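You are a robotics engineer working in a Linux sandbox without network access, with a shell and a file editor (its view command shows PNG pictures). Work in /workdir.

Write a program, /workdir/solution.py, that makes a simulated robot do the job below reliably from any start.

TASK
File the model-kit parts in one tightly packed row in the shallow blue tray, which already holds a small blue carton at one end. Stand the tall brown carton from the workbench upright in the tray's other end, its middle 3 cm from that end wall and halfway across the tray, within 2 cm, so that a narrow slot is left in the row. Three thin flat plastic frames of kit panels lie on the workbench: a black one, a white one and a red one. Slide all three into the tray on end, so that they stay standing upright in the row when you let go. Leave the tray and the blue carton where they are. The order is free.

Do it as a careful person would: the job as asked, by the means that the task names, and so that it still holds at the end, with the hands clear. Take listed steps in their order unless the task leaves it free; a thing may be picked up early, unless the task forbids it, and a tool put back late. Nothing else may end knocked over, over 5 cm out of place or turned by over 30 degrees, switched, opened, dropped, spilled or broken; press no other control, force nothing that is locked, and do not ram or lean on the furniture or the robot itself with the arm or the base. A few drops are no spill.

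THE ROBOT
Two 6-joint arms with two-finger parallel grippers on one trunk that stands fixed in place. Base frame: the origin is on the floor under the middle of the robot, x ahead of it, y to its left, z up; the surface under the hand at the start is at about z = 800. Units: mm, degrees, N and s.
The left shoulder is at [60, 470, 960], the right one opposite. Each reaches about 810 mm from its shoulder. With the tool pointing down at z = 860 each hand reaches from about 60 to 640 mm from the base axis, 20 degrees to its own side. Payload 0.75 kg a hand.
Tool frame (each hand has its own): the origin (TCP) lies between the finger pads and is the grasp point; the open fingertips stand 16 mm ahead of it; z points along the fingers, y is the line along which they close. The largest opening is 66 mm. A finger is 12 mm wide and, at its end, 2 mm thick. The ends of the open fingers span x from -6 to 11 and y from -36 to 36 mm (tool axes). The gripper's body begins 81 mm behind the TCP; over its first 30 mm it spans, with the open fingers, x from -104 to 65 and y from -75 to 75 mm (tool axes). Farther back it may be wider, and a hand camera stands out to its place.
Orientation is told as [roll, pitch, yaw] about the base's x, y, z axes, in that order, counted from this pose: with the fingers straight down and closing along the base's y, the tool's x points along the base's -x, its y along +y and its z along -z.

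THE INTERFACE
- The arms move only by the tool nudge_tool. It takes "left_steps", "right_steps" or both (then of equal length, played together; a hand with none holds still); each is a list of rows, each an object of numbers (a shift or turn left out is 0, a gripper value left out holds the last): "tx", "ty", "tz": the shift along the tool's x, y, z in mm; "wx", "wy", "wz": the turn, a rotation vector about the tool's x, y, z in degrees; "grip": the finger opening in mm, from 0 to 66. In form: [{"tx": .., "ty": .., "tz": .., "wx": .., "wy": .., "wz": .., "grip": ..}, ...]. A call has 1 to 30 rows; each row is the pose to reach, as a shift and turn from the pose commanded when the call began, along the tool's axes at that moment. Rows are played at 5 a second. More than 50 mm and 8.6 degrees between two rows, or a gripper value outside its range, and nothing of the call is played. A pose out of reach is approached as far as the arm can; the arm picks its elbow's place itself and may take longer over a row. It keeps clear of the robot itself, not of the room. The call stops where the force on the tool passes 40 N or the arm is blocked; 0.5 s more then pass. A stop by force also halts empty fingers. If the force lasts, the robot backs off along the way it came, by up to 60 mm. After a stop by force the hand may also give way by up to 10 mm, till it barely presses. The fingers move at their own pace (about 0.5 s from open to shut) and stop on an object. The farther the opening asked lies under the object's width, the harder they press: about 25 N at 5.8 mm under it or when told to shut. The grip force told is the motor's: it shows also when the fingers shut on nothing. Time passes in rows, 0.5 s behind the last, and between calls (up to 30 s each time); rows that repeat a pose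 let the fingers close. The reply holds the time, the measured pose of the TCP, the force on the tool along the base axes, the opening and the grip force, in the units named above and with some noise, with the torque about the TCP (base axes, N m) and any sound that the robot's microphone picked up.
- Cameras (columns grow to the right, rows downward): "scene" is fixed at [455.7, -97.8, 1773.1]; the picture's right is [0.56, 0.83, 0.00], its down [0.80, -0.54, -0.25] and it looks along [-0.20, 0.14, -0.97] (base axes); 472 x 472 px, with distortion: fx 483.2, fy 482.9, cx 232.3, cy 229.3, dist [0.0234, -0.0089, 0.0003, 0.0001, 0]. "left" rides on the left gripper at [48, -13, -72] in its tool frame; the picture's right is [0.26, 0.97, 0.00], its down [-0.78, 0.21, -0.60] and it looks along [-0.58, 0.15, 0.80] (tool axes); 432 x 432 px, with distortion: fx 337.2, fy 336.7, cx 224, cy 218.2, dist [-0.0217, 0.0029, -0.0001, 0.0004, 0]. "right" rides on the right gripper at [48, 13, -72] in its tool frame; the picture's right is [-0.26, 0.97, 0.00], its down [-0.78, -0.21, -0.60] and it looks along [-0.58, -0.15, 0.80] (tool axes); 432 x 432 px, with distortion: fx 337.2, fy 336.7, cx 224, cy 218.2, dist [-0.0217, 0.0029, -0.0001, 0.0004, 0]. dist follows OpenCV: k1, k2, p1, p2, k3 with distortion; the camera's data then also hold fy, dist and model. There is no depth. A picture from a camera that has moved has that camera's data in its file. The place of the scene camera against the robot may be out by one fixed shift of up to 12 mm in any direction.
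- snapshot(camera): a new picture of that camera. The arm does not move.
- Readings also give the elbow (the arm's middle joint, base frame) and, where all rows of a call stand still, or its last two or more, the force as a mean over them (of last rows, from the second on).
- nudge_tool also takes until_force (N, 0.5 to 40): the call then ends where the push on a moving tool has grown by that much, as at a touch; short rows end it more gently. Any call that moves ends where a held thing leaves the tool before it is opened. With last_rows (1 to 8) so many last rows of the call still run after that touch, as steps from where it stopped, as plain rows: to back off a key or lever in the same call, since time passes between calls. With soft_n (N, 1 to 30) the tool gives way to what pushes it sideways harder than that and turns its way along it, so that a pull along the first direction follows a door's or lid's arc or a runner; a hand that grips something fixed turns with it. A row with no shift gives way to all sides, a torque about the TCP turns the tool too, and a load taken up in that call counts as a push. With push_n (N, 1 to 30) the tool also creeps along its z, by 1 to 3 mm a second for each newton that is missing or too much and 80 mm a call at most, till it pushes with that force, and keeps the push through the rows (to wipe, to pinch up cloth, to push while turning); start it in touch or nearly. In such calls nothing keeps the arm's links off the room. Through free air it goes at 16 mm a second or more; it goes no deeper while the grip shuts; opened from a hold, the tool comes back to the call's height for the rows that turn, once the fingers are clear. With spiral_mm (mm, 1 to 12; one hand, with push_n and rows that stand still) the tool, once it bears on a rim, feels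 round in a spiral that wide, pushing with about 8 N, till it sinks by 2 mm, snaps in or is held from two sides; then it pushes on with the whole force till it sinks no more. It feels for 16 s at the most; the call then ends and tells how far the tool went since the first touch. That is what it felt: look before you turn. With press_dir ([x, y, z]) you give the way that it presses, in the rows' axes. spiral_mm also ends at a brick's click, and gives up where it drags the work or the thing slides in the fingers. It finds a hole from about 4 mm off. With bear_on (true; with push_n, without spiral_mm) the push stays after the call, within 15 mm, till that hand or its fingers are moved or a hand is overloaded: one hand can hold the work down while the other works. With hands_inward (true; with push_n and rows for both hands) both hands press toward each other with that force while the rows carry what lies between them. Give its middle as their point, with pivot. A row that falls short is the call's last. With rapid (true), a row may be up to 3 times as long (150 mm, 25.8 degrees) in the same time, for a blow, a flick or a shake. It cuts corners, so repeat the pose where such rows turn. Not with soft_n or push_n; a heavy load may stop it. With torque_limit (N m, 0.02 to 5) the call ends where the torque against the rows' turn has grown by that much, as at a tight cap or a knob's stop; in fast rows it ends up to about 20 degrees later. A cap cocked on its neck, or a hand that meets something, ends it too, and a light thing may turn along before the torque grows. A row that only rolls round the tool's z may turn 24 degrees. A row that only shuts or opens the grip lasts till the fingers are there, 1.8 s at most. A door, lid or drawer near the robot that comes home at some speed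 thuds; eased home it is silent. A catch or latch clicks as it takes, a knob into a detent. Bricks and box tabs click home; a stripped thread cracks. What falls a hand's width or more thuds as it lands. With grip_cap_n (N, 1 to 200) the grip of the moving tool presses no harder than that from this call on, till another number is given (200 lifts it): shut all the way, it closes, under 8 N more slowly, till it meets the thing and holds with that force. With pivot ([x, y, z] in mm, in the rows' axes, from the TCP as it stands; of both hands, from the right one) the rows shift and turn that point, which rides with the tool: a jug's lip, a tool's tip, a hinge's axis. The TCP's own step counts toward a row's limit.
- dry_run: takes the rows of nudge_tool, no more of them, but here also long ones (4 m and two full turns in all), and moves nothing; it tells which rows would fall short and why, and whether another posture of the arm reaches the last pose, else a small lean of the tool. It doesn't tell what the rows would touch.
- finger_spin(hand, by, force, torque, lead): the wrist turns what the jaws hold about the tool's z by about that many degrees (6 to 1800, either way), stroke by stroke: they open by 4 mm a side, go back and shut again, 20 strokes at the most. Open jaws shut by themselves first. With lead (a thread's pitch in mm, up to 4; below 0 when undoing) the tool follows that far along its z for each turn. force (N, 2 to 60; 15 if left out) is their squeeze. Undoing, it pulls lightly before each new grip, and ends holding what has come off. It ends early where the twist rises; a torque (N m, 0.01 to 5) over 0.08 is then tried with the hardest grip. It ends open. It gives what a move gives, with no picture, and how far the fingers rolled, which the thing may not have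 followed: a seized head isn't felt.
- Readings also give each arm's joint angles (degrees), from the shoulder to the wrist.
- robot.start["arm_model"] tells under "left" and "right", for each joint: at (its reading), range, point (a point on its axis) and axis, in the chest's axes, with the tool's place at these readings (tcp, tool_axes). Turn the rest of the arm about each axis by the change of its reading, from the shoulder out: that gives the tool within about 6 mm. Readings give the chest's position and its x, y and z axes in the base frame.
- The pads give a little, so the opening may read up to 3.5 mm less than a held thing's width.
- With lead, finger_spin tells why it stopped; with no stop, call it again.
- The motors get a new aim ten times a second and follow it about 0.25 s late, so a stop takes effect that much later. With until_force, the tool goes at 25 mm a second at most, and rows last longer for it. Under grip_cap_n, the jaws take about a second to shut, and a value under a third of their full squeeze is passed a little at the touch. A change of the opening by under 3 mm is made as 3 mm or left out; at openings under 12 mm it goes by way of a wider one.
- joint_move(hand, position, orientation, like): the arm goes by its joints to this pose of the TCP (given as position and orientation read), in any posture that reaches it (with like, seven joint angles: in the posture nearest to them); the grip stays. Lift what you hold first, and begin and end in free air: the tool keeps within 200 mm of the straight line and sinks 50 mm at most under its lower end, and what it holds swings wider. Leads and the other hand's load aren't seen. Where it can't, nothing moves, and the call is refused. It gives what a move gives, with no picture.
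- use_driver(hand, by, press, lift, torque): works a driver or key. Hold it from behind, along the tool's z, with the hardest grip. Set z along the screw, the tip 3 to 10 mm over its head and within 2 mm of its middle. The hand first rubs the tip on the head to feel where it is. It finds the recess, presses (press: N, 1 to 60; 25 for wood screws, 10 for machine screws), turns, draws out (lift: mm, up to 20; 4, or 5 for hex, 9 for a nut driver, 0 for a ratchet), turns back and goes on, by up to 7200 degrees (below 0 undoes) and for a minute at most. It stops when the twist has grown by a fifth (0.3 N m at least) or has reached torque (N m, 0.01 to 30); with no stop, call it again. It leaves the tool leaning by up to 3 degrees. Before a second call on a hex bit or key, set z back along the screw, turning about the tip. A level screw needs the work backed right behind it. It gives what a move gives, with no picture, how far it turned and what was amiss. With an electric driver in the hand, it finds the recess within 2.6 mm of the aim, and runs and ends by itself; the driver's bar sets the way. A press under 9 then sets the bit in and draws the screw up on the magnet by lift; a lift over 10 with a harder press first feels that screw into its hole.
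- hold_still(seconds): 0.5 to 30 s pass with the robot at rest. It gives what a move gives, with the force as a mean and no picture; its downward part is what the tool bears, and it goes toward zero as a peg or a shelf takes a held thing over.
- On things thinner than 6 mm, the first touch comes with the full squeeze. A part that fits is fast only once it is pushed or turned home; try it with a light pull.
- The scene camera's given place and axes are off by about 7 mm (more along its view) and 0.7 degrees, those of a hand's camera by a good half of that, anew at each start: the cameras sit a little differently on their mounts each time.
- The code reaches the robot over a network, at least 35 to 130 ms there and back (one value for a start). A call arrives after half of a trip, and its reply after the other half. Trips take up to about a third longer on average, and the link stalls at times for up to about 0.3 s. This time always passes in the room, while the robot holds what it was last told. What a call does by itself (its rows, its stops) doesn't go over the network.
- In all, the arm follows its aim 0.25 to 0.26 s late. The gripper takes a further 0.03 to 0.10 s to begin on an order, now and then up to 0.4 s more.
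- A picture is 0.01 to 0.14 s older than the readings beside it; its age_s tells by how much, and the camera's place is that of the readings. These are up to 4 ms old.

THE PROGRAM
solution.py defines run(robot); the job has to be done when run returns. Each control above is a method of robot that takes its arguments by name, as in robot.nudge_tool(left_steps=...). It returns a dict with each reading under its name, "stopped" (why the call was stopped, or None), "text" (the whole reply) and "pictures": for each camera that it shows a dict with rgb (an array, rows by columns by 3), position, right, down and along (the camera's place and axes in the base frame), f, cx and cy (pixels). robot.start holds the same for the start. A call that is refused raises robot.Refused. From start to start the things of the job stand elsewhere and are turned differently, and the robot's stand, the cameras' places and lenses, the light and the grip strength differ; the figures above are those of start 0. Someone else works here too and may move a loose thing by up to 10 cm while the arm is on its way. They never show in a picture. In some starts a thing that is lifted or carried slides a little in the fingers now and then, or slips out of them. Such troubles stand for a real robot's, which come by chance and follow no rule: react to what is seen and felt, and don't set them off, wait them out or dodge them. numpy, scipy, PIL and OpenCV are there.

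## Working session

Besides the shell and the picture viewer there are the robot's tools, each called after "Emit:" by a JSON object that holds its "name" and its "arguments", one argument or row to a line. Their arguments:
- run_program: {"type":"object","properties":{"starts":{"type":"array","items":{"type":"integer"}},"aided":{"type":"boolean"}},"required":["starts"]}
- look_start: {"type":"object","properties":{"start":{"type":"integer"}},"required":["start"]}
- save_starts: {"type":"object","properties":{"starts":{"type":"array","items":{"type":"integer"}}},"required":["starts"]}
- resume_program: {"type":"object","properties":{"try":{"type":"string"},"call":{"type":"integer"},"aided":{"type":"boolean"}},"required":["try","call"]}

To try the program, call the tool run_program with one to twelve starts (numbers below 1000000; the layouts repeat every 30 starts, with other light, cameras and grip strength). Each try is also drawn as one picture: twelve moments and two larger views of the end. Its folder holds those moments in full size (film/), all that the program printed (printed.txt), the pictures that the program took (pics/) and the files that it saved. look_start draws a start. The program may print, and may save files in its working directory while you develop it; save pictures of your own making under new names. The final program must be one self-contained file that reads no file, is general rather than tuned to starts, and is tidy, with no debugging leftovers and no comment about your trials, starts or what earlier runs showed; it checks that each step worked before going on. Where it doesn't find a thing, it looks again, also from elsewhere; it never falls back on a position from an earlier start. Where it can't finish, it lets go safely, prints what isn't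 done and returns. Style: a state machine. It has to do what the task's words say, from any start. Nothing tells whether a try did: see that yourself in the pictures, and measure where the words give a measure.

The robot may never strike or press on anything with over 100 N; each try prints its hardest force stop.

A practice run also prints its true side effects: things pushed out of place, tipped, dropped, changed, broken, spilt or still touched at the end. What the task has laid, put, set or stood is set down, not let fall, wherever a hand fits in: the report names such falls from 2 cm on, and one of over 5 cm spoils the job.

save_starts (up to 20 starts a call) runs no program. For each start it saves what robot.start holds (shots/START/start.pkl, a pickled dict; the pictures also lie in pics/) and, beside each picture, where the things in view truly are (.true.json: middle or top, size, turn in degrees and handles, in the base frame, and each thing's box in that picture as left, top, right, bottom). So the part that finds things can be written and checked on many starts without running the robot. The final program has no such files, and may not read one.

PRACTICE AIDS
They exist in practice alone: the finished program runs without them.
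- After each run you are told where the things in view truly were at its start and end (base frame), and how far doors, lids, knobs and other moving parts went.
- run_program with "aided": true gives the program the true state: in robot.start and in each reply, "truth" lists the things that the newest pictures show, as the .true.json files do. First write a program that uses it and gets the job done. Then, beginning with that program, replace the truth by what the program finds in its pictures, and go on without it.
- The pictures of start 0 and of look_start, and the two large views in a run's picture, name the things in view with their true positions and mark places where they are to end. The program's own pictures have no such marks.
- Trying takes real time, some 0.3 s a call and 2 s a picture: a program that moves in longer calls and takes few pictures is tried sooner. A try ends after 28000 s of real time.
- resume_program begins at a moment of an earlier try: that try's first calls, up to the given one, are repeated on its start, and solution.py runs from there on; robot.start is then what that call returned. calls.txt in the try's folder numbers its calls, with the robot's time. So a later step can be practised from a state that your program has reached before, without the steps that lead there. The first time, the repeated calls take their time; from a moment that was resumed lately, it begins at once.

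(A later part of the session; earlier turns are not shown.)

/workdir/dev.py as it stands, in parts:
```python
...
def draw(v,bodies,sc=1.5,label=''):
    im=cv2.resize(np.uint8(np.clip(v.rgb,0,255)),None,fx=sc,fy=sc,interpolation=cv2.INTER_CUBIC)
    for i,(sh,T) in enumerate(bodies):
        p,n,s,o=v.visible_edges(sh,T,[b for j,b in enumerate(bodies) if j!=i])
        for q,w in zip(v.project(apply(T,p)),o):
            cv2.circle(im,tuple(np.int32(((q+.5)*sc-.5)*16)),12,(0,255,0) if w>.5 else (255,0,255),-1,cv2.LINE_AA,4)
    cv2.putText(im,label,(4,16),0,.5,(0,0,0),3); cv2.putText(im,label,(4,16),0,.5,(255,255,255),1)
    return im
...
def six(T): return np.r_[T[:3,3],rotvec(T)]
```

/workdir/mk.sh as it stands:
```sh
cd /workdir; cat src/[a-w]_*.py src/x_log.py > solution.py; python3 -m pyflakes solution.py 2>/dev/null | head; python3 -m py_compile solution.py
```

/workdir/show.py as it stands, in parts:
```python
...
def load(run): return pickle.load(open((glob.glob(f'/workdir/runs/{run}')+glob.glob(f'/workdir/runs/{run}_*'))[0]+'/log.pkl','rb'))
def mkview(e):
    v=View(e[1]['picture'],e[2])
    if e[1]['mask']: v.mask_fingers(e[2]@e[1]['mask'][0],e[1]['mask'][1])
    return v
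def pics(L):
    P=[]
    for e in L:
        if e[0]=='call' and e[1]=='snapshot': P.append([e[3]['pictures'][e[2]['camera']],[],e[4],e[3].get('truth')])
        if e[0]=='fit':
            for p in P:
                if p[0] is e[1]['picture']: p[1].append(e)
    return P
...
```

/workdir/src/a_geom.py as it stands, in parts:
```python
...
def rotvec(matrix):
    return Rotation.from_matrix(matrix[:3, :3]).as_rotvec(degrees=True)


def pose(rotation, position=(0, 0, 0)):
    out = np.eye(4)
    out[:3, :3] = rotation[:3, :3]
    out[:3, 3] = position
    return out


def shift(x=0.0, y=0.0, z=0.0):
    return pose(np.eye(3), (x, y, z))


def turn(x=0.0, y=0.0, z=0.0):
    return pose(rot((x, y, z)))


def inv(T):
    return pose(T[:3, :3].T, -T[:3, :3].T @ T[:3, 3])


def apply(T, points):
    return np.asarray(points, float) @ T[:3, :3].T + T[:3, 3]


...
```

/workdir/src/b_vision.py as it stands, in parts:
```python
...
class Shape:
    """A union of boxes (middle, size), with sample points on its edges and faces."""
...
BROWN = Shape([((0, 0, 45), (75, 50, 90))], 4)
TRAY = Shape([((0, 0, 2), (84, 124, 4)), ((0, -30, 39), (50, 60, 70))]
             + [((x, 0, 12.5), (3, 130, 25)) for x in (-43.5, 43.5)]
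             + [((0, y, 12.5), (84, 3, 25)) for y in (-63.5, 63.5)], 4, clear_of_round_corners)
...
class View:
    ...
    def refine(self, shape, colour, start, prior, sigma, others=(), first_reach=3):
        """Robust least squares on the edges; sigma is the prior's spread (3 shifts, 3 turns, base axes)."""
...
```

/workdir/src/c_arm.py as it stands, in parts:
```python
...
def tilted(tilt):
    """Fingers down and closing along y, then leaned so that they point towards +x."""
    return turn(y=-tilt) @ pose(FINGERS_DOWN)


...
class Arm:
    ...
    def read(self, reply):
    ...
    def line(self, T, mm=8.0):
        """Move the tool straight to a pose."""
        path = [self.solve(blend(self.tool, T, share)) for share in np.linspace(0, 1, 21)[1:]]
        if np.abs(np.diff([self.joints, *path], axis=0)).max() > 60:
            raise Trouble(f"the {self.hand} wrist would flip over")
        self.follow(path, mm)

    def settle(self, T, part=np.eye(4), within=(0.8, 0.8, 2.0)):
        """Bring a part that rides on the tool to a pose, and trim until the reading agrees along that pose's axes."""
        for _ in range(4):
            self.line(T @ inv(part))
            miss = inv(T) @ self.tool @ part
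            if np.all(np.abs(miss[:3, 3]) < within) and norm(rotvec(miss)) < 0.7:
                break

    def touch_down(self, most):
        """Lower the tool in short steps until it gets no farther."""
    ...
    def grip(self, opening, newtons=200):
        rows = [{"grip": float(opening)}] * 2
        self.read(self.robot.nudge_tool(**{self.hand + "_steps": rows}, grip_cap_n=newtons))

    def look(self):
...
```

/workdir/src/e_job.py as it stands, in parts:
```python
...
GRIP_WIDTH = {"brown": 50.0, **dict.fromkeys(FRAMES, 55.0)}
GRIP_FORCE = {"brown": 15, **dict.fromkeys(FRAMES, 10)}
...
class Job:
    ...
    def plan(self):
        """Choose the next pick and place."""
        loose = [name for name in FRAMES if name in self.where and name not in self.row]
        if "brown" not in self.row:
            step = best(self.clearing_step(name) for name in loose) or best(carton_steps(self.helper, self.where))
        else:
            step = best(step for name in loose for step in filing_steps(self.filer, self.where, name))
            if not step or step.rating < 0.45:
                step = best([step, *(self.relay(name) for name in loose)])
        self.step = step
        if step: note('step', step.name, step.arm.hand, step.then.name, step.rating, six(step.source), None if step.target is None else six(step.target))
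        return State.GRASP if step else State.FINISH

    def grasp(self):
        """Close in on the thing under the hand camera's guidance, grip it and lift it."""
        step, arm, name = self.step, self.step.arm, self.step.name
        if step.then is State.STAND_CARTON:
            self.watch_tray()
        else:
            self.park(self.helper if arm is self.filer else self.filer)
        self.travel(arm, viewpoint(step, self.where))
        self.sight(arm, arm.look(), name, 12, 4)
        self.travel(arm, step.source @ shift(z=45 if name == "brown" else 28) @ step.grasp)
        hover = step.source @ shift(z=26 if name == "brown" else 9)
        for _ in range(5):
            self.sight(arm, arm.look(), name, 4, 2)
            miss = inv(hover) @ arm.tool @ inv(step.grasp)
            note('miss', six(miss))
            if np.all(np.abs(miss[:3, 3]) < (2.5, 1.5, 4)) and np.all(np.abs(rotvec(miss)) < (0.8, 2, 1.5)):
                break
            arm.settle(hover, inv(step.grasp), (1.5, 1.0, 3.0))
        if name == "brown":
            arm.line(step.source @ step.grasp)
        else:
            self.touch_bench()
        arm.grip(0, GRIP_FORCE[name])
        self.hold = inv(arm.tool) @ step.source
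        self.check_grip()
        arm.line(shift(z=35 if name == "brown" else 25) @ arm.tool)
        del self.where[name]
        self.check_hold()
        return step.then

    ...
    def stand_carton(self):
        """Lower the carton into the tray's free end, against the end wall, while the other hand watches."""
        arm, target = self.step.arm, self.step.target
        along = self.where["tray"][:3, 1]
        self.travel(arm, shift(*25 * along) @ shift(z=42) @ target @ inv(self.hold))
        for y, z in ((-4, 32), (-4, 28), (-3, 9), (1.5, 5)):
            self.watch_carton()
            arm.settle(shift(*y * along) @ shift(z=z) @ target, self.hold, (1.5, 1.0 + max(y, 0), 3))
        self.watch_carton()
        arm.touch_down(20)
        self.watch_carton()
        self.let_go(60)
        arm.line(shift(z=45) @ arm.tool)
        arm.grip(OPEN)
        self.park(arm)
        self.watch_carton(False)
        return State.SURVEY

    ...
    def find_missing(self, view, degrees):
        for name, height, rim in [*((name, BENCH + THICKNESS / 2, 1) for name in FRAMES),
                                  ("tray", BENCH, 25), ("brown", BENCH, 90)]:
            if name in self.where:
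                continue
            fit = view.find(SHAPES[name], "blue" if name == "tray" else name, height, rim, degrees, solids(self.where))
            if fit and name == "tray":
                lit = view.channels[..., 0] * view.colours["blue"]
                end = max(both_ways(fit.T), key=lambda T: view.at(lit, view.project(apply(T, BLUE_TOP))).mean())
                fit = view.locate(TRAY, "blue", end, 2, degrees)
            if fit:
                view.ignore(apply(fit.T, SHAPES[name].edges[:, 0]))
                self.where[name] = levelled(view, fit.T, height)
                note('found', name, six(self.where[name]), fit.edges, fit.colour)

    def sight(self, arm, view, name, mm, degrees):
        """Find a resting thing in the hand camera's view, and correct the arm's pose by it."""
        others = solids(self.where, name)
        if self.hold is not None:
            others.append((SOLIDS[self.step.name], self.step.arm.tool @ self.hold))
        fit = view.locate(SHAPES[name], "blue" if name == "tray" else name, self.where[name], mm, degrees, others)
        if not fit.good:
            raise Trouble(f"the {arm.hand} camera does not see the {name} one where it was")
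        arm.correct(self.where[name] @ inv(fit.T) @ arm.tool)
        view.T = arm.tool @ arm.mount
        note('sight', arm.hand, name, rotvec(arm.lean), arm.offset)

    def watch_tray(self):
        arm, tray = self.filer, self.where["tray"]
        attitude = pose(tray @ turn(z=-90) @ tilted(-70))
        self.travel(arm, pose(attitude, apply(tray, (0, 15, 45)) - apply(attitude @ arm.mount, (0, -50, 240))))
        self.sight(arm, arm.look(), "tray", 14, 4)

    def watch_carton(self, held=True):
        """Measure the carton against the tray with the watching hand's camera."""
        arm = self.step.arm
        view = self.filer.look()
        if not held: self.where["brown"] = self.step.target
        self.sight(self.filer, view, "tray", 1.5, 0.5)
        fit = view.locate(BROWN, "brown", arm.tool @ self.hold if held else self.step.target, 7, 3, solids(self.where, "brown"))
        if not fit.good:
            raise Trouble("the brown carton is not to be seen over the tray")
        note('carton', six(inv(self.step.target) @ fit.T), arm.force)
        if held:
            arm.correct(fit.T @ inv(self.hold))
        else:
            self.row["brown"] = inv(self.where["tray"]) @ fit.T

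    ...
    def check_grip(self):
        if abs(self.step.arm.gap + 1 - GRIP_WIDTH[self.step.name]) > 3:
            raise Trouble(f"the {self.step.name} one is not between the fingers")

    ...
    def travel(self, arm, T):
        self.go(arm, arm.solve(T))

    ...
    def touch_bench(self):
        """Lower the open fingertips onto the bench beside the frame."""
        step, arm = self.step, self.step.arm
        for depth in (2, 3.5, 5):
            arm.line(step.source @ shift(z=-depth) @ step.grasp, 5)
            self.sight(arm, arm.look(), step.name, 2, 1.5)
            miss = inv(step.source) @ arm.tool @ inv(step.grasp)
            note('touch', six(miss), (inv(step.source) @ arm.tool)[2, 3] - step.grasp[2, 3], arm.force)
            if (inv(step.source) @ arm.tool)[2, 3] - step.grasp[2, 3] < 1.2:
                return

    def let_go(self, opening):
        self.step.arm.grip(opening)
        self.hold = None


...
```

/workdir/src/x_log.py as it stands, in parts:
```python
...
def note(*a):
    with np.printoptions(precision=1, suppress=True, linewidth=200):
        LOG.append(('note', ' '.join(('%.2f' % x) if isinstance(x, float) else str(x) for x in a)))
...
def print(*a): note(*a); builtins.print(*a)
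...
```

View /workdir/m1.png

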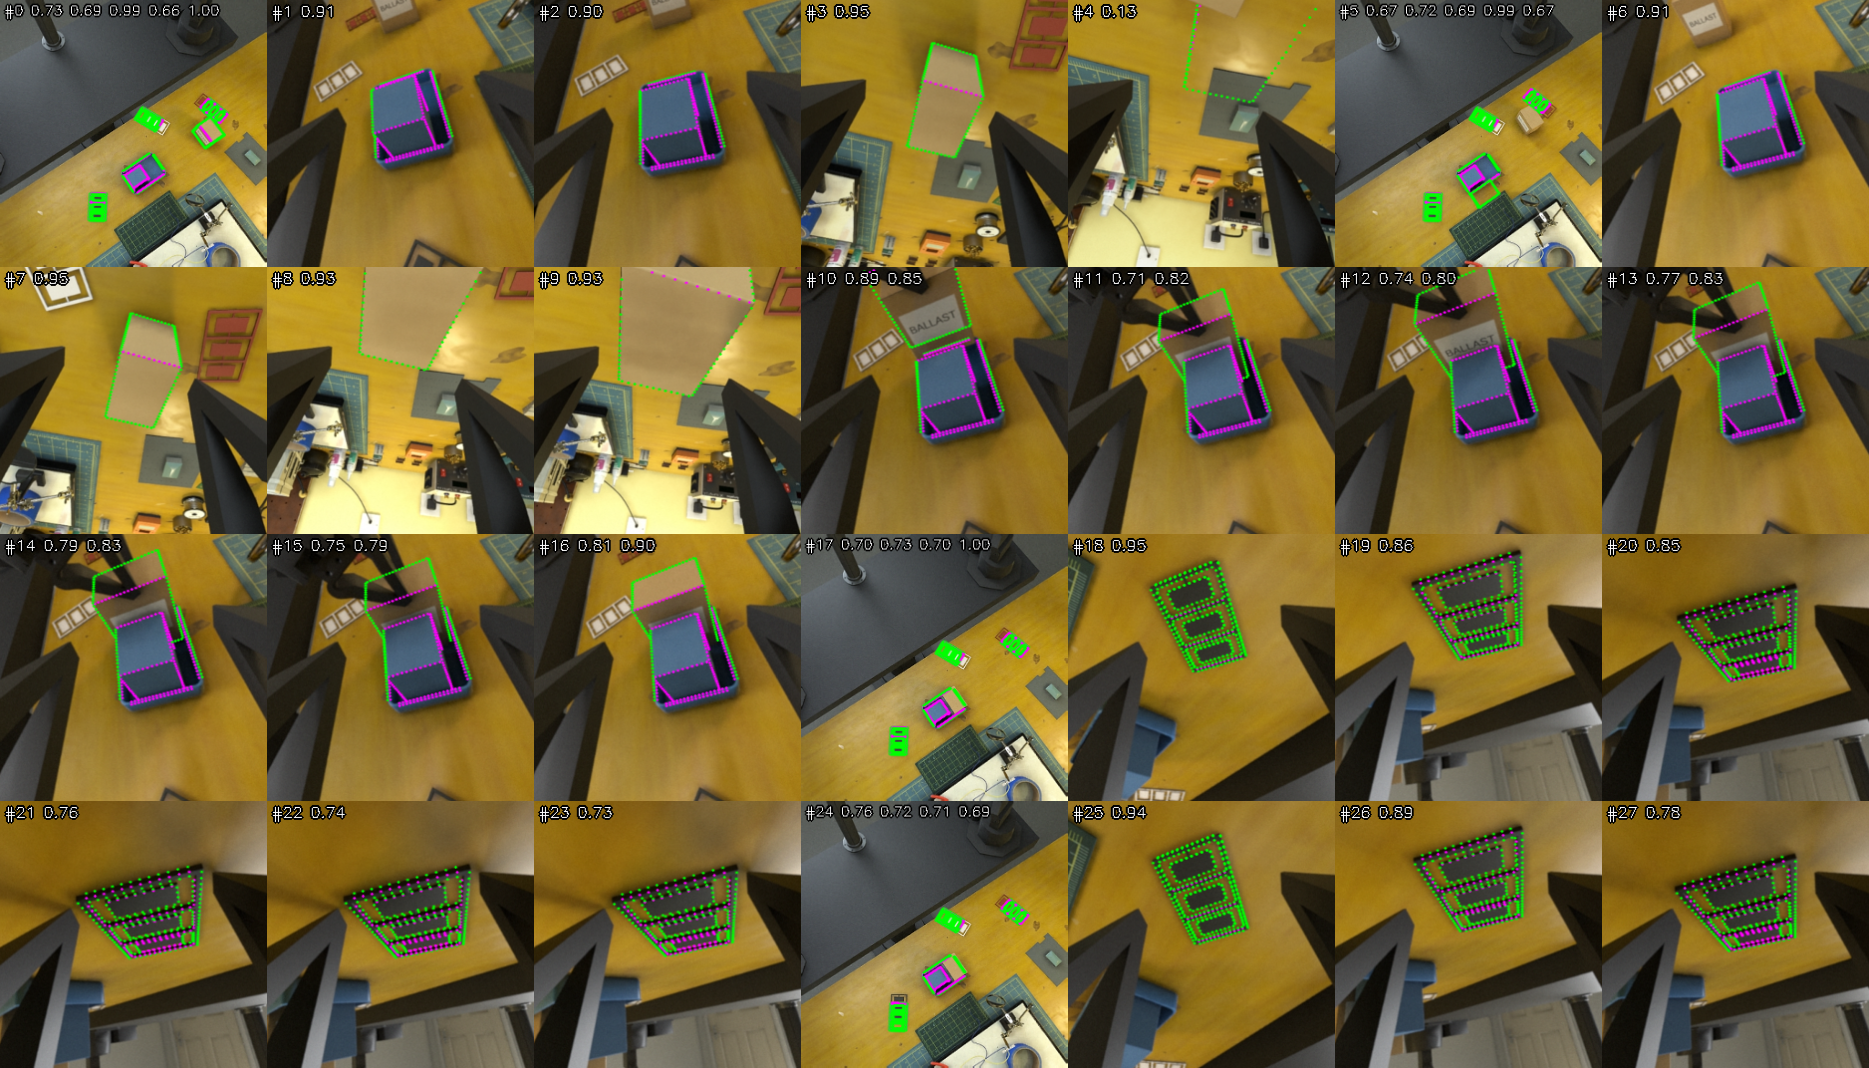

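```bash
cd /workdir && cat > tr.py <<'E'
from show import *
L=load(sys.argv[1]); a,b=int(sys.argv[2]),int(sys.argv[3]); last={}; k=-1
for e in L:
    if e[0]=='call':
        if e[1]=='snapshot': k+=1
        if not a<=k<=b: continue
        r=e[3]; o=''
        if e[1]=='nudge_tool':
            key=[x for x in e[2] if 'steps' in x][0]; h=key[:-6]
            if 'grip' in e[2][key][0]: o+=f" grip {e[2][key][0]['grip']} -> {r[h+'_finger_gap']} {r[h+'_finger_force']}N"
            extra=[l for l in r['text'].split('\n') if not l.startswith(('time','left_','right_','chest','left joints','right joints','truth'))]
            if extra: o+=' '+str(extra)[:200]
        if e[1]=='snapshot':
          for t in r.get('truth',[]):
            if 'centre' not in t: continue
            n={'box of model ballast':'B','box of model diodes':'D','parts tray':'T'}.get(t['name'],'f'); v=(n,*[int(x) for x in t['centre']],int(t['yaw']),t['tilt'])
            if v not in last: last[v]=1; o+=' '+' '.join(map(str,v))+';'
        if o: print(f'#{k} c{e[4]}',o)
E
python3 tr.py 006 0 37; python3 show.py 006 10,15,16 1.45
```

```text
#0 c3  B 413 262 845 0 0; f 405 -192 801 55 0; f 274 143 801 -66 0; f 328 344 801 -77 0;
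#1 c6  D 400 -30 839 -90 0; T 400 0 812 -90 0;
#4 c15  B 349 250 845 -4 0;
#4 c16  grip 66.0 -> 66.0 0.1N
#9 c35  grip 0.0 -> 48.6 14.6N
#10 c39  B 401 59 884 0 1;
#11 c45  B 396 32 855 0 2;
#12 c49  B 399 28 878 -1 1;
#13 c53  B 401 30 860 0 1;
#14 c57  B 401 34 858 0 1;
#15 c62  B 402 33 849 -1 0; D 401 -32 839 -90 0; T 401 -2 812 -90 0;
#15 c63  grip 60.0 -> 59.6 0.1N
#15 c65  grip 66.0 -> 65.6 0.1N
#23 c90  grip 0.0 -> 62.5 8.9N
#23 c91  grip 66.0 -> 66.0 0.1N
#30 c116  grip 0.0 -> 61.8 8.9N
#30 c117  grip 66.0 -> 66.0 0.1N
#37 c144  grip 0.0 -> 61.4 8.3N
```

View /workdir/m1.png

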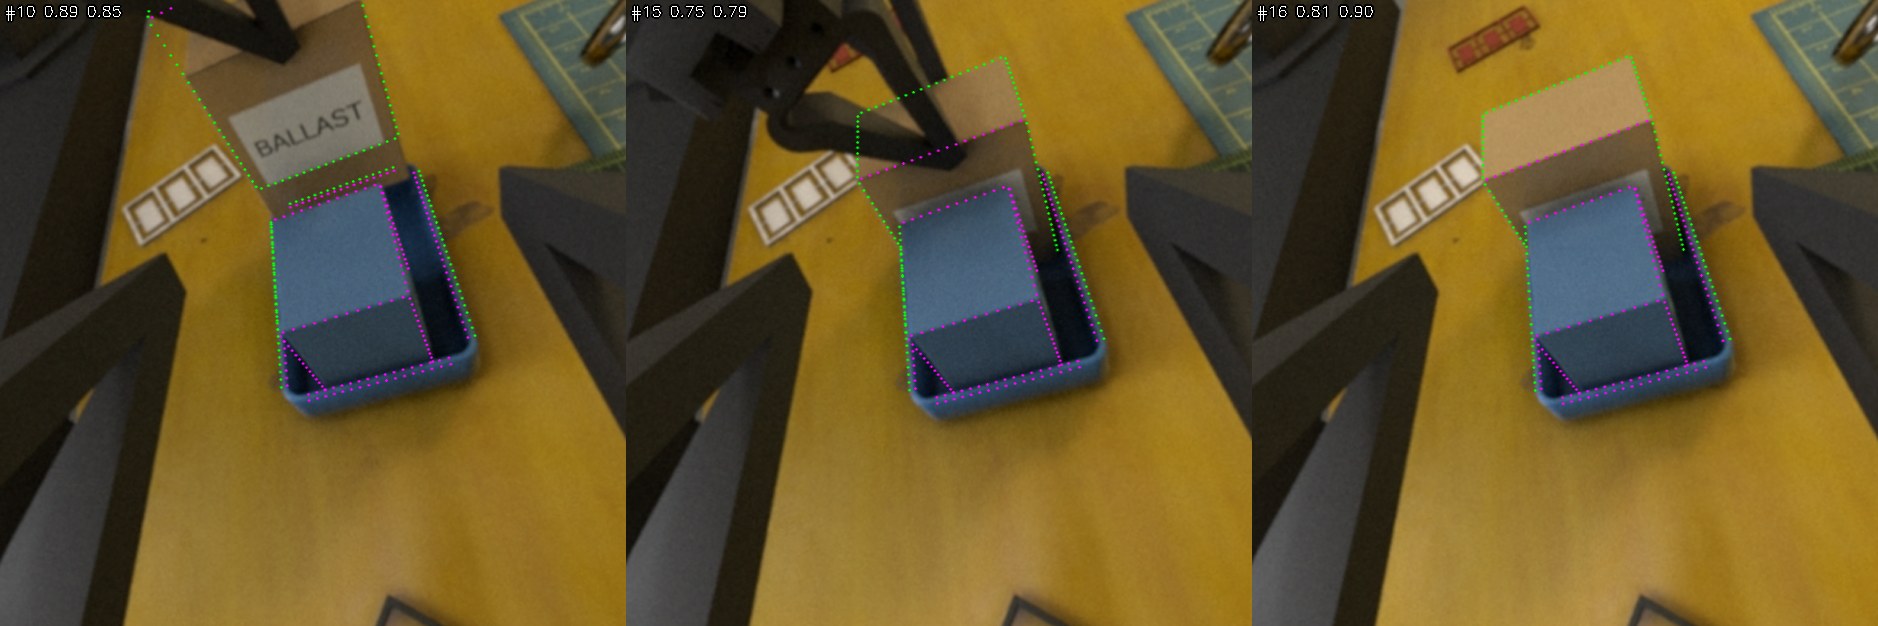

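```bash
cd /workdir && cat > t5.py <<'E'
from show import *
P=pics(load('006'))
def inset(sh,d):
    import copy; s=copy.deepcopy(sh); s.edges[:,0]-=d*(s.edges[:,2]+s.edges[:,3]); s.half=s.half-d; return s
BLUE=Shape([((0,-30,39),(50,60,70))],4,lambda e:e[:,0,2]>27)
for k in (12,14,16):
    f=P[k][1]; v=mkview(f[-1]); Y=f[0][5]
    for nm,sh in (('tray',TRAY),('blue',BLUE),('blue.3',inset(BLUE,.3)),('blue.5',inset(BLUE,.5))):
        a=v.refine(sh,'blue',Y,Y,np.array([9,9,9,4,4,4.]),[(BROWN,f[-1][9])]); o=f'{k} {nm} {a.edges:.2f} {six(inv(Y)@a.T)}'
        for d in (0,.3,.5):
            b=v.refine(inset(BROWN,d),'brown',f[-1][9],f[-1][9],np.array([9,9,9,4,4,4.]),[(TRAY,a.T)]); o+=f' | {d} {b.edges:.2f} {apply(inv(a.T)@b.T,(0,0,45))}'
        print(o)
v=mkview(P[16][1][-1]); im=draw(v,[(TRAY,P[16][1][0][5]),(BROWN,P[16][1][-1][9])],5)[150:1500,700:1750]
im2=draw(v,[],5)[150:1500,700:1750]
cv2.imwrite('m1.png',cv2.resize(np.hstack([im,im2]),None,fx=.75,fy=.75,interpolation=cv2.INTER_AREA)[...,::-1])
E
python3 t5.py
```

```text
12 tray 0.74 [ 0. -0.  0.  0.  0. -0.] | 0 0.80 [-0.5 31.8 76.8] | 0.3 0.80 [-0.2 30.1 77.9] | 0.5 0.80 [-0.  29.  78.7]
12 blue 0.72 [-0.3  2.7 -1.6  0.7  0.2 -0.1] | 0 0.80 [-0.6 30.1 78. ] | 0.3 0.80 [-0.3 28.5 79.1] | 0.5 0.80 [-0.1 27.3 80. ]
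12 blue.3 0.71 [ 0.1  1.1  0.3  0.7  0.3 -0.1] | 0 0.80 [-1.  31.5 76.1] | 0.3 0.80 [-0.7 29.9 77.3] | 0.5 0.80 [-0.5 28.8 78.1]
12 blue.5 0.72 [ 0.3  0.2  1.5  0.7  0.3 -0.1] | 0 0.80 [-1.3 32.5 74.9] | 0.3 0.80 [-1.  30.8 76.1] | 0.5 0.80 [-0.8 29.7 76.9]
14 tray 0.79 [ 0.  0. -0. -0. -0. -0.] | 0 0.83 [ 1.1 38.  55.9] | 0.3 0.84 [ 1.4 36.3 57.1] | 0.5 0.83 [ 1.5 35.2 58. ]
14 blue 0.70 [-0.1  2.4 -1.4  0.7  0.1 -0.1] | 0 0.84 [ 1.1 36.2 56.9] | 0.3 0.84 [ 1.4 34.6 58.2] | 0.5 0.84 [ 1.6 33.5 59. ]
14 blue.3 0.74 [ 0.4 -2.5  2.2 -0.4  0.1  0. ] | 0 0.83 [ 0.7 40.1 54. ] | 0.3 0.84 [ 0.9 38.4 55.2] | 0.5 0.83 [ 1.1 37.3 56.1]
14 blue.5 0.74 [ 0.6 -3.7  3.5 -0.5  0.1  0. ] | 0 0.83 [ 0.4 41.2 52.7] | 0.3 0.84 [ 0.7 39.5 54. ] | 0.5 0.83 [ 0.8 38.4 54.8]
16 tray 0.64 [-0.3  0.5 -0.4  0.1  0.7  0.4] | 0 0.89 [ 1.1 38.7 47.6] | 0.3 0.90 [ 1.3 37.1 48.9] | 0.5 0.88 [ 1.5 35.8 49.9]
16 blue 0.70 [-1.4  2.7 -1.6  0.7  1.1  0.7] | 0 0.89 [ 2.  37.1 48.5] | 0.3 0.88 [ 2.2 35.3 49.9] | 0.5 0.88 [ 2.3 34.2 50.9]
16 blue.3 0.68 [-0.8  1.6 -0.   0.8  0.8  0.5] | 0 0.90 [ 1.5 38.2 46.8] | 0.3 0.90 [ 1.7 36.6 48.1] | 0.5 0.88 [ 1.9 35.3 49.2]
16 blue.5 0.68 [-0.7 -0.1  1.6  0.6  1.1  0.8] | 0 0.90 [ 1.5 39.7 45.3] | 0.3 0.91 [ 1.7 38.1 46.7] | 0.5 0.90 [ 1.8 37.  47.6]
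```

View /workdir/m1.png

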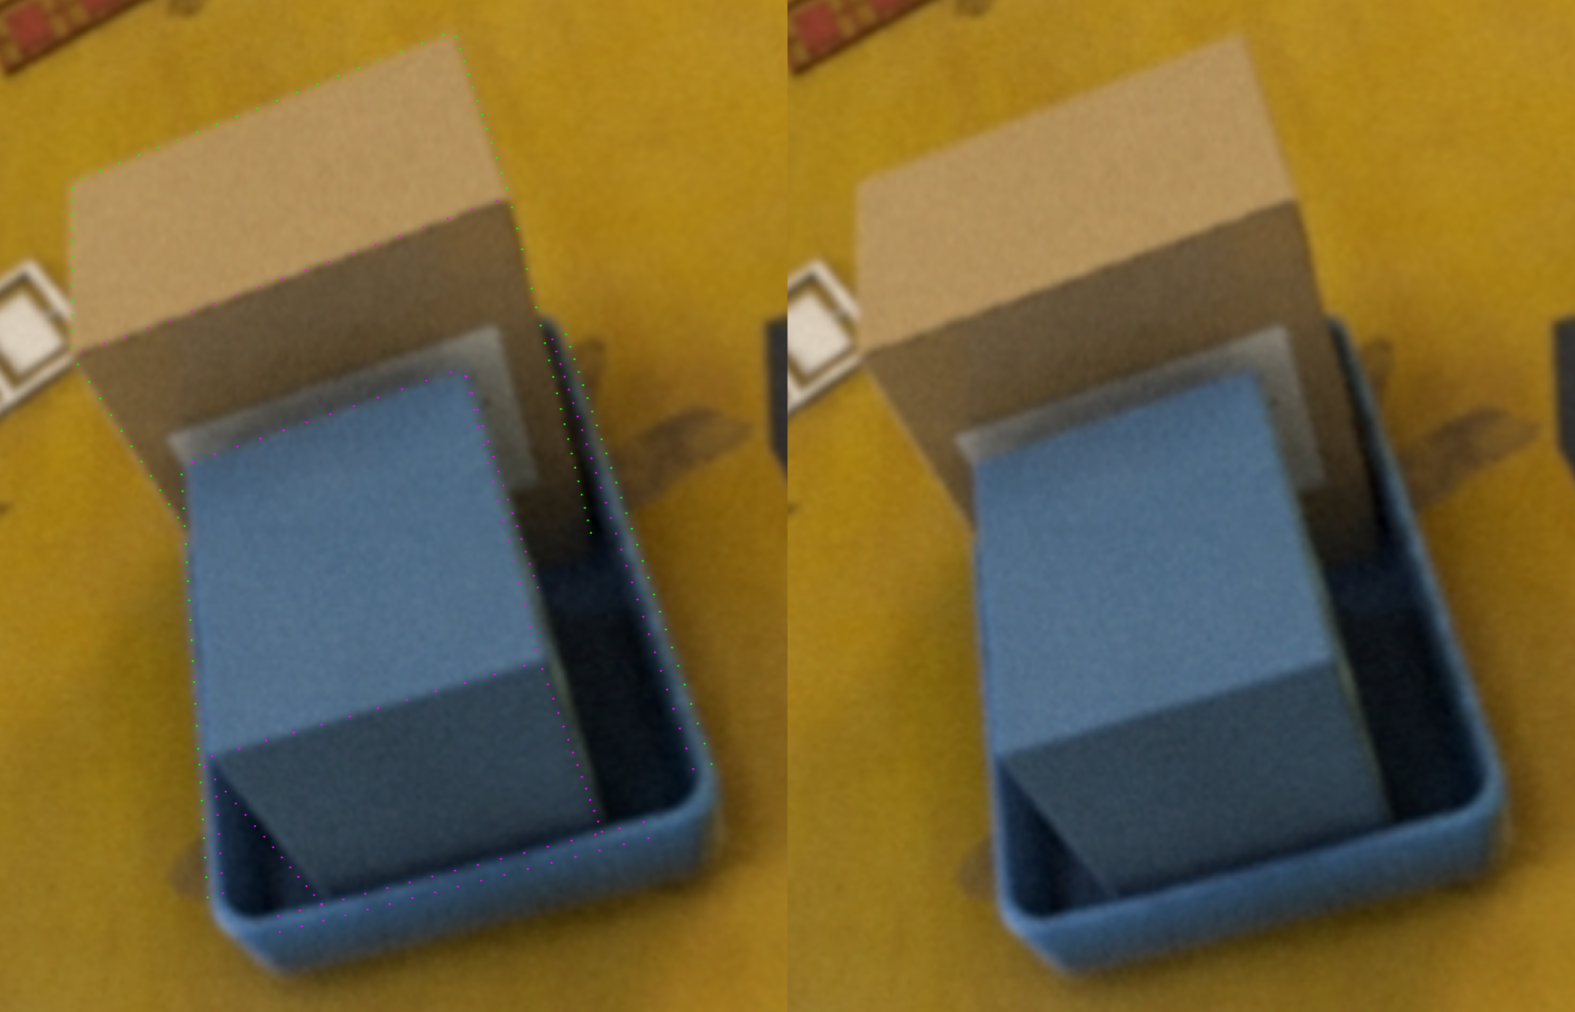

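```bash
cd /workdir && cat > ed.py <<'E'
def sub(f,a,b):
    f='/workdir/src/'+f; s=open(f).read(); assert s.count(a)==1,(s.count(a),a); open(f,'w').write(s.replace(a,b))
def between(f,a,b,new):
    f='/workdir/src/'+f; s=open(f).read(); i=s.index(a); j=s.index(b,i+1); open(f,'w').write(s[:i]+new+s[j:])
E
python3 - <<'E'
from ed import *
J='e_job.py'
sub(J,'''        attitude = pose(tray @ turn(z=-90) @ tilted(-70))
        self.travel(arm, pose(attitude, apply(tray, (0, 15, 45)) - apply(attitude @ arm.mount, (0, -50, 240))))
''','''        self.travel(arm, tray @ shift(0, -120, 255) @ turn(z=-90) @ tilted(-62) @ shift(*-arm.mount[:3, 3]))
''')
between(J,'        self.travel(arm, shift(*25 * along)','        self.let_go(60)','''        self.travel(arm, shift(z=42) @ target @ inv(self.hold))
        for z in (33, 28, 6):
            self.watch_carton()
            arm.settle(shift(*-4.5 * along) @ shift(z=z) @ target, self.hold, (1.5, 1.5, 3))
        self.watch_carton()
        undisturbed = self.filer.offset
        for y in np.arange(0, 9, 2):
            arm.settle(shift(*y * along) @ shift(z=4) @ target, self.hold, (1.5, 1.2, 3))
            self.sight(self.filer, self.filer.look(), "tray", (1.5, 1.5, 0.1), (0.1, 0.1, 1))
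            if (undisturbed - self.filer.offset) @ along > 0.6:
                break
        arm.touch_down(20)
        self.watch_carton()
''')
sub(J,'self.step.target, 7, 3, solids','self.step.target, (6, 6, 2 if held else 0.2), 3, solids')
between(J,'        for depth in (2, 3.5, 5):','    def let_go','''        before = np.inf
        for _ in range(3):
            arm.line(step.source @ shift(z=-0.5) @ step.grasp, 5)
            self.sight(arm, arm.look(), step.name, 2, 1.5)
            height = (inv(step.source) @ arm.tool)[2, 3] - step.grasp[2, 3]
            note('touch', six(inv(step.source) @ arm.tool @ inv(step.grasp)), height, arm.force)
            if height < 1.6 or height > before - 0.3:
                return
            before = height

''')
sub(J,'''        self.check_grip()
        arm.line(shift(z=35''','''        for _ in range(3):
            if arm.gap > GRIP_WIDTH[name] + 1:      # the fingertips drag on the bench
                arm.line(shift(z=0.7) @ arm.tool)
                arm.grip(0, GRIP_FORCE[name])
        self.check_grip()
        arm.line(shift(z=35''')
sub(J,"        note('sight', arm.hand, name, rotvec(arm.lean), arm.offset)\n","        note(*((rotvec(arm.lean),) if np.max(mm) > 8 else ()), arm.offset)\n")
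sub(J,"note('found', name, six(self.where[name]), fit.edges, fit.colour)","note(name, six(self.where[name])[[0, 1, 5]].astype(int), fit.edges, float(fit.colour))")
sub(J,"step.rating, six(step.source), None if step.target is None else six(step.target))","step.rating, int(np.degrees(np.arcsin(step.grasp[0, 2]))), None if step.target is None else six(step.target)[[0, 1, 5]].astype(int))")
E
sh mk.sh
```

```text
(no output)
```

Emit:
{"name": "run_program", "arguments": {
  "starts": [0],
  "aided": true
}}

```text
start 0: the program ran to its end; ended at 263 s after 178 calls; force stops 0; side effects: none; picture: runs/007_start0/film.png
truly, at the start (base frame, mm): box of model ballast middle [413.0, 262.0, 845.0], turned 0.0 degrees; sprue of kit panels middle [405.0, -192.0, 801.0], turned 55.0 degrees; helping-hands stand middle [650.0, 86.0, 851.0], turned -91.0 degrees; sprue of kit panels middle [274.0, 143.0, 801.0], turned -66.0 degrees; sprue of kit panels middle [328.0, 344.0, 801.0], turned -77.0 degrees; box of model diodes middle [400.0, -30.0, 839.0], turned -90.0 degrees; parts tray middle [400.0, 0.0, 812.0], turned -90.0 degrees; notched model roof middle [570.0, 350.0, 810.0], turned -84.0 degrees; small craft mat middle [554.0, -72.0, 803.0], turned -90.0 degrees; magnifier middle [569.0, 85.0, 856.0], turned to -0.2 degrees (shut -5.0, open 95.0); spare clamp pin middle [629.0, 169.0, 851.0], turned to -0.0 degrees (shut -50.0, open 50.0); spare-clamp wing nut middle [639.0, 169.0, 863.0], turned to -0.0 degrees (shut -180.0, open 90.0); clip wing nut middle [647.0, 37.0, 895.0], turned to 0.0 degrees (shut -180.0, open 90.0); stand cross bar middle [650.0, 97.0, 876.0], turned to -0.0 degrees (shut -60.0, open 60.0); model entrance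 steps middle [530.0, 510.0, 806.0], turned -86.0 degrees; clip arm middle [664.0, 26.0, 921.0], turned to -0.0 degrees (shut -60.0, open 60.0)
truly, at the end (base frame, mm): box of model ballast middle [402.0, 38.0, 849.0], turned 0.0 degrees; sprue of kit panels middle [404.0, 11.0, 849.0], turned -180.0 degrees; helping-hands stand middle [650.0, 86.0, 851.0], turned -91.0 degrees; sprue of kit panels middle [313.0, -151.0, 801.0], turned 29.0 degrees; sprue of kit panels middle [328.0, 344.0, 801.0], turned -77.0 degrees; box of model diodes middle [400.0, -27.0, 839.0], turned -90.0 degrees; parts tray middle [399.0, 4.0, 812.0], turned -90.0 degrees; small craft mat middle [554.0, -72.0, 803.0], turned -90.0 degrees; pliers handle middle [644.0, -164.0, 828.0], turned to 34.0 degrees (shut 0.0, open 50.0); model wall panel middle [410.0, -700.0, 801.0], turned -90.0 degrees; magnifier middle [569.0, 85.0, 856.0], turned to -0.2 degrees (shut -5.0, open 95.0); blue strip lead middle [654.0, -38.0, 846.0]; sponge middle [290.0, -780.0, 816.0]; yellow strip lead middle [665.0, -101.0, 881.0]; long-nose pliers middle [682.0, -171.0, 828.0], turned 63.0 degrees; clip arm middle [664.0, 26.0, 921.0], turned to -0.0 degrees (shut -60.0, open 60.0)
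truly, parts that move: magnifier turns from -5 (shut) to 95 (open) degrees: -0.2 at the start, -0.2 to -0.2 on the way, -0.2 at the end; spare clamp pin turns from -50 (shut) to 50 (open) degrees: -0 at the start, -0 to -0 on the way, -0 at the end; spare-clamp wing nut turns from -180 (shut) to 90 (open) degrees: -0 at the start, -0 to -0 on the way, -0 at the end; clip wing nut turns from -180 (shut) to 90 (open) degrees: 0 at the start, 0 to 0 on the way, 0 at the end; stand cross bar turns from -60 (shut) to 60 (open) degrees: -0 at the start, -0 to -0 on the way, -0 at the end; clip arm turns from -60 (shut) to 60 (open) degrees: -0 at the start, -0 to -0 on the way, -0 at the end; crocodile clip turns from 0 (shut) to 26 (open) degrees: -0.1 at the start, -0.1 to -0.1 on the way, -0.1 at the end; pliers handle turns from 0 (shut) to 50 (open) degrees: 34 at the start, 34 to 34 on the way, 34 at the end
FILE_FRAME: the right arm stopped short: stopped in row 8 (right hand): the held thing left the tool; the commanded pose is now the measured one
LAY_DOWN: row 1 steps farther than a row can; nothing moved
RECOVER: row 1 steps farther than a row can; nothing moved
RECOVER: row 1 steps farther than a row can; nothing moved
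Not in the row: white, red
```

```bash
cd /workdir && python3 show.py 007 t9: | cut -c1-260; python3 tr.py 007 9 99; python3 show.py 007 10,13,17,19,25:50 0.62
```

```text
#9 c36 <blue 0.87 0.74> | [-0.1 -0.9 1.1] <brown 0.67 0.81> | carton [-0.4 -6.4 8.4 -0.6 0.5 0.3] [2. -5.2 5.5]
#10 c41 <blue 0.89 0.74> | [-0.2 -0.9 1.1]
#11 c45 <blue 0.86 0.75> | [-0. -0.9 1.1]
#12 c50 <blue 0.86 0.75> | [-0.1 -4.5 1.1]
#13 c56 <blue 0.91 0.72> | [-0.6 -4.2 1. ] <brown 0.62 0.78> | carton [2.7 0.1 -2.8 0.2 0.4 0. ] [9.3 -10.4 9.6]
#14 c62 <blue 0.90 0.75> | [-0.5 -4.1 1.1] <brown 0.90 0.87> | carton [2. -2.8 -0. 0.2 0.4 0.4] [11.7 3.1 7. ] | SURVEY
#15 c64 | white [269 143 24] 1.00 0.85 | red [324 344 13] 1.00 0.95 | black [402 -193 145] 1.00 0.92 | PLAN | step black right FILE_FRAME 0.97 29 None | GRASP
#16 c68 <black 0.96 0.88> | [0. 1.3 -4.8] [-1.5 -4.2 0. ]
#17 c71 <black 0.85 0.84> | [-0.4 -4. 1.1] | miss [-0.5 0.2 21.9 1.4 -0.5 0.9]
#18 c74 <black 0.76 0.92> | [-0.2 -4.1 1.4] | miss [0.3 0.3 -0.9 0.2 0.4 -0.1]
#19 c77 <black 0.76 0.91> | [0. -4.2 1.4] | touch [0.1 -0.6 1.5 -0.2 -0.2 -0.4] 1.38 [5.8 2.9 8.5]
#20 c81 <black 0.73 0.91> | hold [0.9 -0. -1.8 0. 0.2 0.5] 54.30 | FILE_FRAME STOP 82 stopped in row 8 (right hand): the held thing left the tool; the commanded pose is now the measured one | FILE_FRAME: the right arm stopped short: stopped in row 8 (right han
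#21 c87 | white [269 143 24] 1.00 0.86 | red [324 344 13] 1.00 0.94 | black [413 -167 138] 1.00 0.87 | PLAN | step black right FILE_FRAME 0.97 29 None | GRASP
#22 c91 <black 0.95 0.88> | [-0.2 1.2 -4.6] [-1.3 -4. 0.2]
#23 c94 <black 0.85 0.86> | [-0.3 -3.6 1.2] | miss [-0.9 -0.8 21.8 1.2 -0.4 0.5]
#24 c98 <black 0.83 0.87> | [-0.6 -3.7 1.1] | miss [-0.5 1. -2.2 -0.2 0.5 -0.3]
#25 c101 <black 0.76 0.94> | [-0.3 -4. 1.2] | touch [-0.7 0.4 1. -0.2 0.5 -0.1] 1.29 [-17.6 -7. 5.8]
#26 c105 <black 0.73 0.95> | hold [2.2 -0.6 -1.1 0.1 -0.6 -0.5] 54.30 | FILE_FRAME
#27 c109 <black 0.72 0.97> | hold [2.1 -0.4 -1.1 0. -0.5 -0.5] 54.30 <blue 0.88 0.83> | [-0.7 4.4 -2. ] [-1.3 2.4 -0. ] | foot [-3.8 -7.2 115. 0.5 2.1 1.7] [15.1 10.6 -2.9]
#28 c113 <black 0.73 0.98> | hold [1.3 -0.4 -1.1 0.1 0.2 -0.4] 54.30 <blue 0.96 0.91> | [-0.9 -0.8 0.6] | foot [0.8 -11.3 101.3 1.9 -0.7 0.3] [1.1 1.9 4.9]
#29 c117 <black 0.73 0.99> | hold [1.3 -0.4 -1.1 -0. 0.3 -0.5] 54.30 <blue 0.98 0.94> | [-1.1 0.2 0.5] | foot [-0.9 -7.1 83.8 -0.8 -0. 0.3] [1.5 -0.1 4.3]
#30 c122 <black 0.74 0.98> | hold [2.1 -0.4 -1. 0.1 -0.7 -0.5] 54.30 <blue 0.98 0.92> | [-0.8 3.3 -0.3] | foot [0.4 7.8 82.2 -2.4 -0.1 0.6] [-12. -8. 0.6]
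#31 c125 <black 0.74 0.98> | hold [1.1 -0.4 -0.9 0.2 0.2 -0.4] 54.30 <blue 0.98 0.95> | [-0.6 2.7 0.9] | foot [-0.4 7.5 66.7 1.1 -0.1 0.5] [1.8 2.2 4.6]
#32 c128 <black 0.71 0.90> | hold [1.5 -0.4 -0.8 -0.1 -0.4 -0.4] 54.30 <blue 0.95 0.95> | [-0.1 2.6 1.2] | foot [1.6 6.3 35.8 -1. -0.2 0.3] [-1.8 -3.8 4.6]
#33 c131 <black 0.75 0.94> | hold [1.4 -0.4 -0.4 0.1 -0.9 -0.5] 54.30 <blue 0.96 0.98> | [0.1 -0.2 2.4] | foot [3.1 7.4 11.2 1.3 -0.5 -0.1] [0.9 1. 6.1]
#34 c138 <black 0.84 0.89> | hold [-0.3 -1.1 1.3 -0.7 -4.7 -2. ] 54.30 <blue 1.00 0.98> | [0.9 -0.5 3. ] | foot [4.2 3. 5.3 -2.1 0.7 0.4] [5. 3.3 9. ]
#35 c143 <blue 0.89 0.94> | [0. -0.9 2.2] <black 0.80 0.90> | filed [4.7 8.4 4.3 0. 0.2 0.3] | SURVEY
#36 c145 | white [269 143 24] 1.00 0.86 | red [324 344 13] 1.00 0.95 | PLAN | step white left LAY_DOWN 0.64 29 [311 -156 -59] | GRASP
#37 c149 <white 0.92 0.92> | [-2.1 1.5 1.1] [-5.8 0.3 1. ]
#38 c152 <white 0.89 0.84> | [-1.8 -1.7 2.9] | miss [-6.2 6. 20.7 1.1 0.5 0.5]
#39 c156 <white 0.91 0.80> | [-1.8 -2.1 2.7] | miss [-0.6 0.5 -0.6 0.2 0.3 0.5]
#40 c159 <white 0.90 0.79> | [-1.5 -1.8 2.8] | touch [-0.7 1.4 0.7 0.2 0.2 -0.1] 0.75 [-11. 10.4 6. ]
#41 c163 <white 0.92 0.88> | hold [0.8 -0. -0.5 -0.2 -0.2 -0.3] 54.30 | LAY_DOWN
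#42 c166 <white 0.92 0.95> | hold [0.4 -0.1 -2. -0.1 4.8 -0. ] 54.30 | down [-0.3 -2.3 2. 0. -0.6 -0.4] | LAY_DOWN: row 1 steps farther than a row can; nothing moved | RECOVER | RECOVER: row 1 steps farther than a row can; nothing moved | RECOVER | RECOVER: ro
#9 c36  B 400 29 859 0 0; f 405 -192 801 55 0; f 274 143 801 -66 0; f 328 344 801 -77 0; D 400 -30 839 -90 0; T 400 0 812 -90 0;
#10 c41  B 400 36 853 0 1;
#11 c45  B 399 37 856 0 0;
#12 c50  B 401 39 854 0 0; D 400 -26 839 -90 0; T 400 4 812 -90 0;
#13 c56  B 402 37 849 1 0; D 400 -27 839 -90 0; T 400 3 812 -90 0;
#13 c57  grip 60.0 -> 59.6 0.0N
#13 c59  grip 66.0 -> 65.6 0.0N
#19 c78  grip 0.0 -> 54.6 9.0N
#20 c81  f 406 -193 828 55 0;
#20 c82  ['stopped in row 8 (right hand): the held thing left the tool; the commanded pose is now the measured one']
#20 c83  grip 66.0 -> 66.0 0.1N
#21 c87  f 416 -166 801 48 0;
#25 c102  grip 0.0 -> 54.3 8.1N
#26 c105  f 418 -165 829 48 1;
#27 c109  f 398 -7 963 -178 92;
#28 c113  f 400 -9 948 -179 91;
#29 c117  f 399 -4 930 -180 89;
#30 c122  B 402 37 849 0 0; f 400 10 931 -179 90;
#31 c125  f 399 7 914 -179 92;
#32 c128  f 401 8 883 -180 91;
#33 c131  f 403 9 857 -180 92;
#34 c138  B 402 38 849 0 0; f 405 10 849 180 92;
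#34 c139  grip 66.0 -> 66.0 0.1N
#35 c143  f 404 11 849 -180 90; T 399 4 812 -90 0;
#40 c160  grip 0.0 -> 54.3 8.9N
#41 c163  f 276 141 827 -67 0;
#42 c166  f 315 -149 822 29 6;
#42 c173  grip 66.0 -> 66.0 0.1N
#42 c174  grip 66.0 -> 66.0 0.1N
#42 c175  grip 66.0 -> 66.0 0.0N
```

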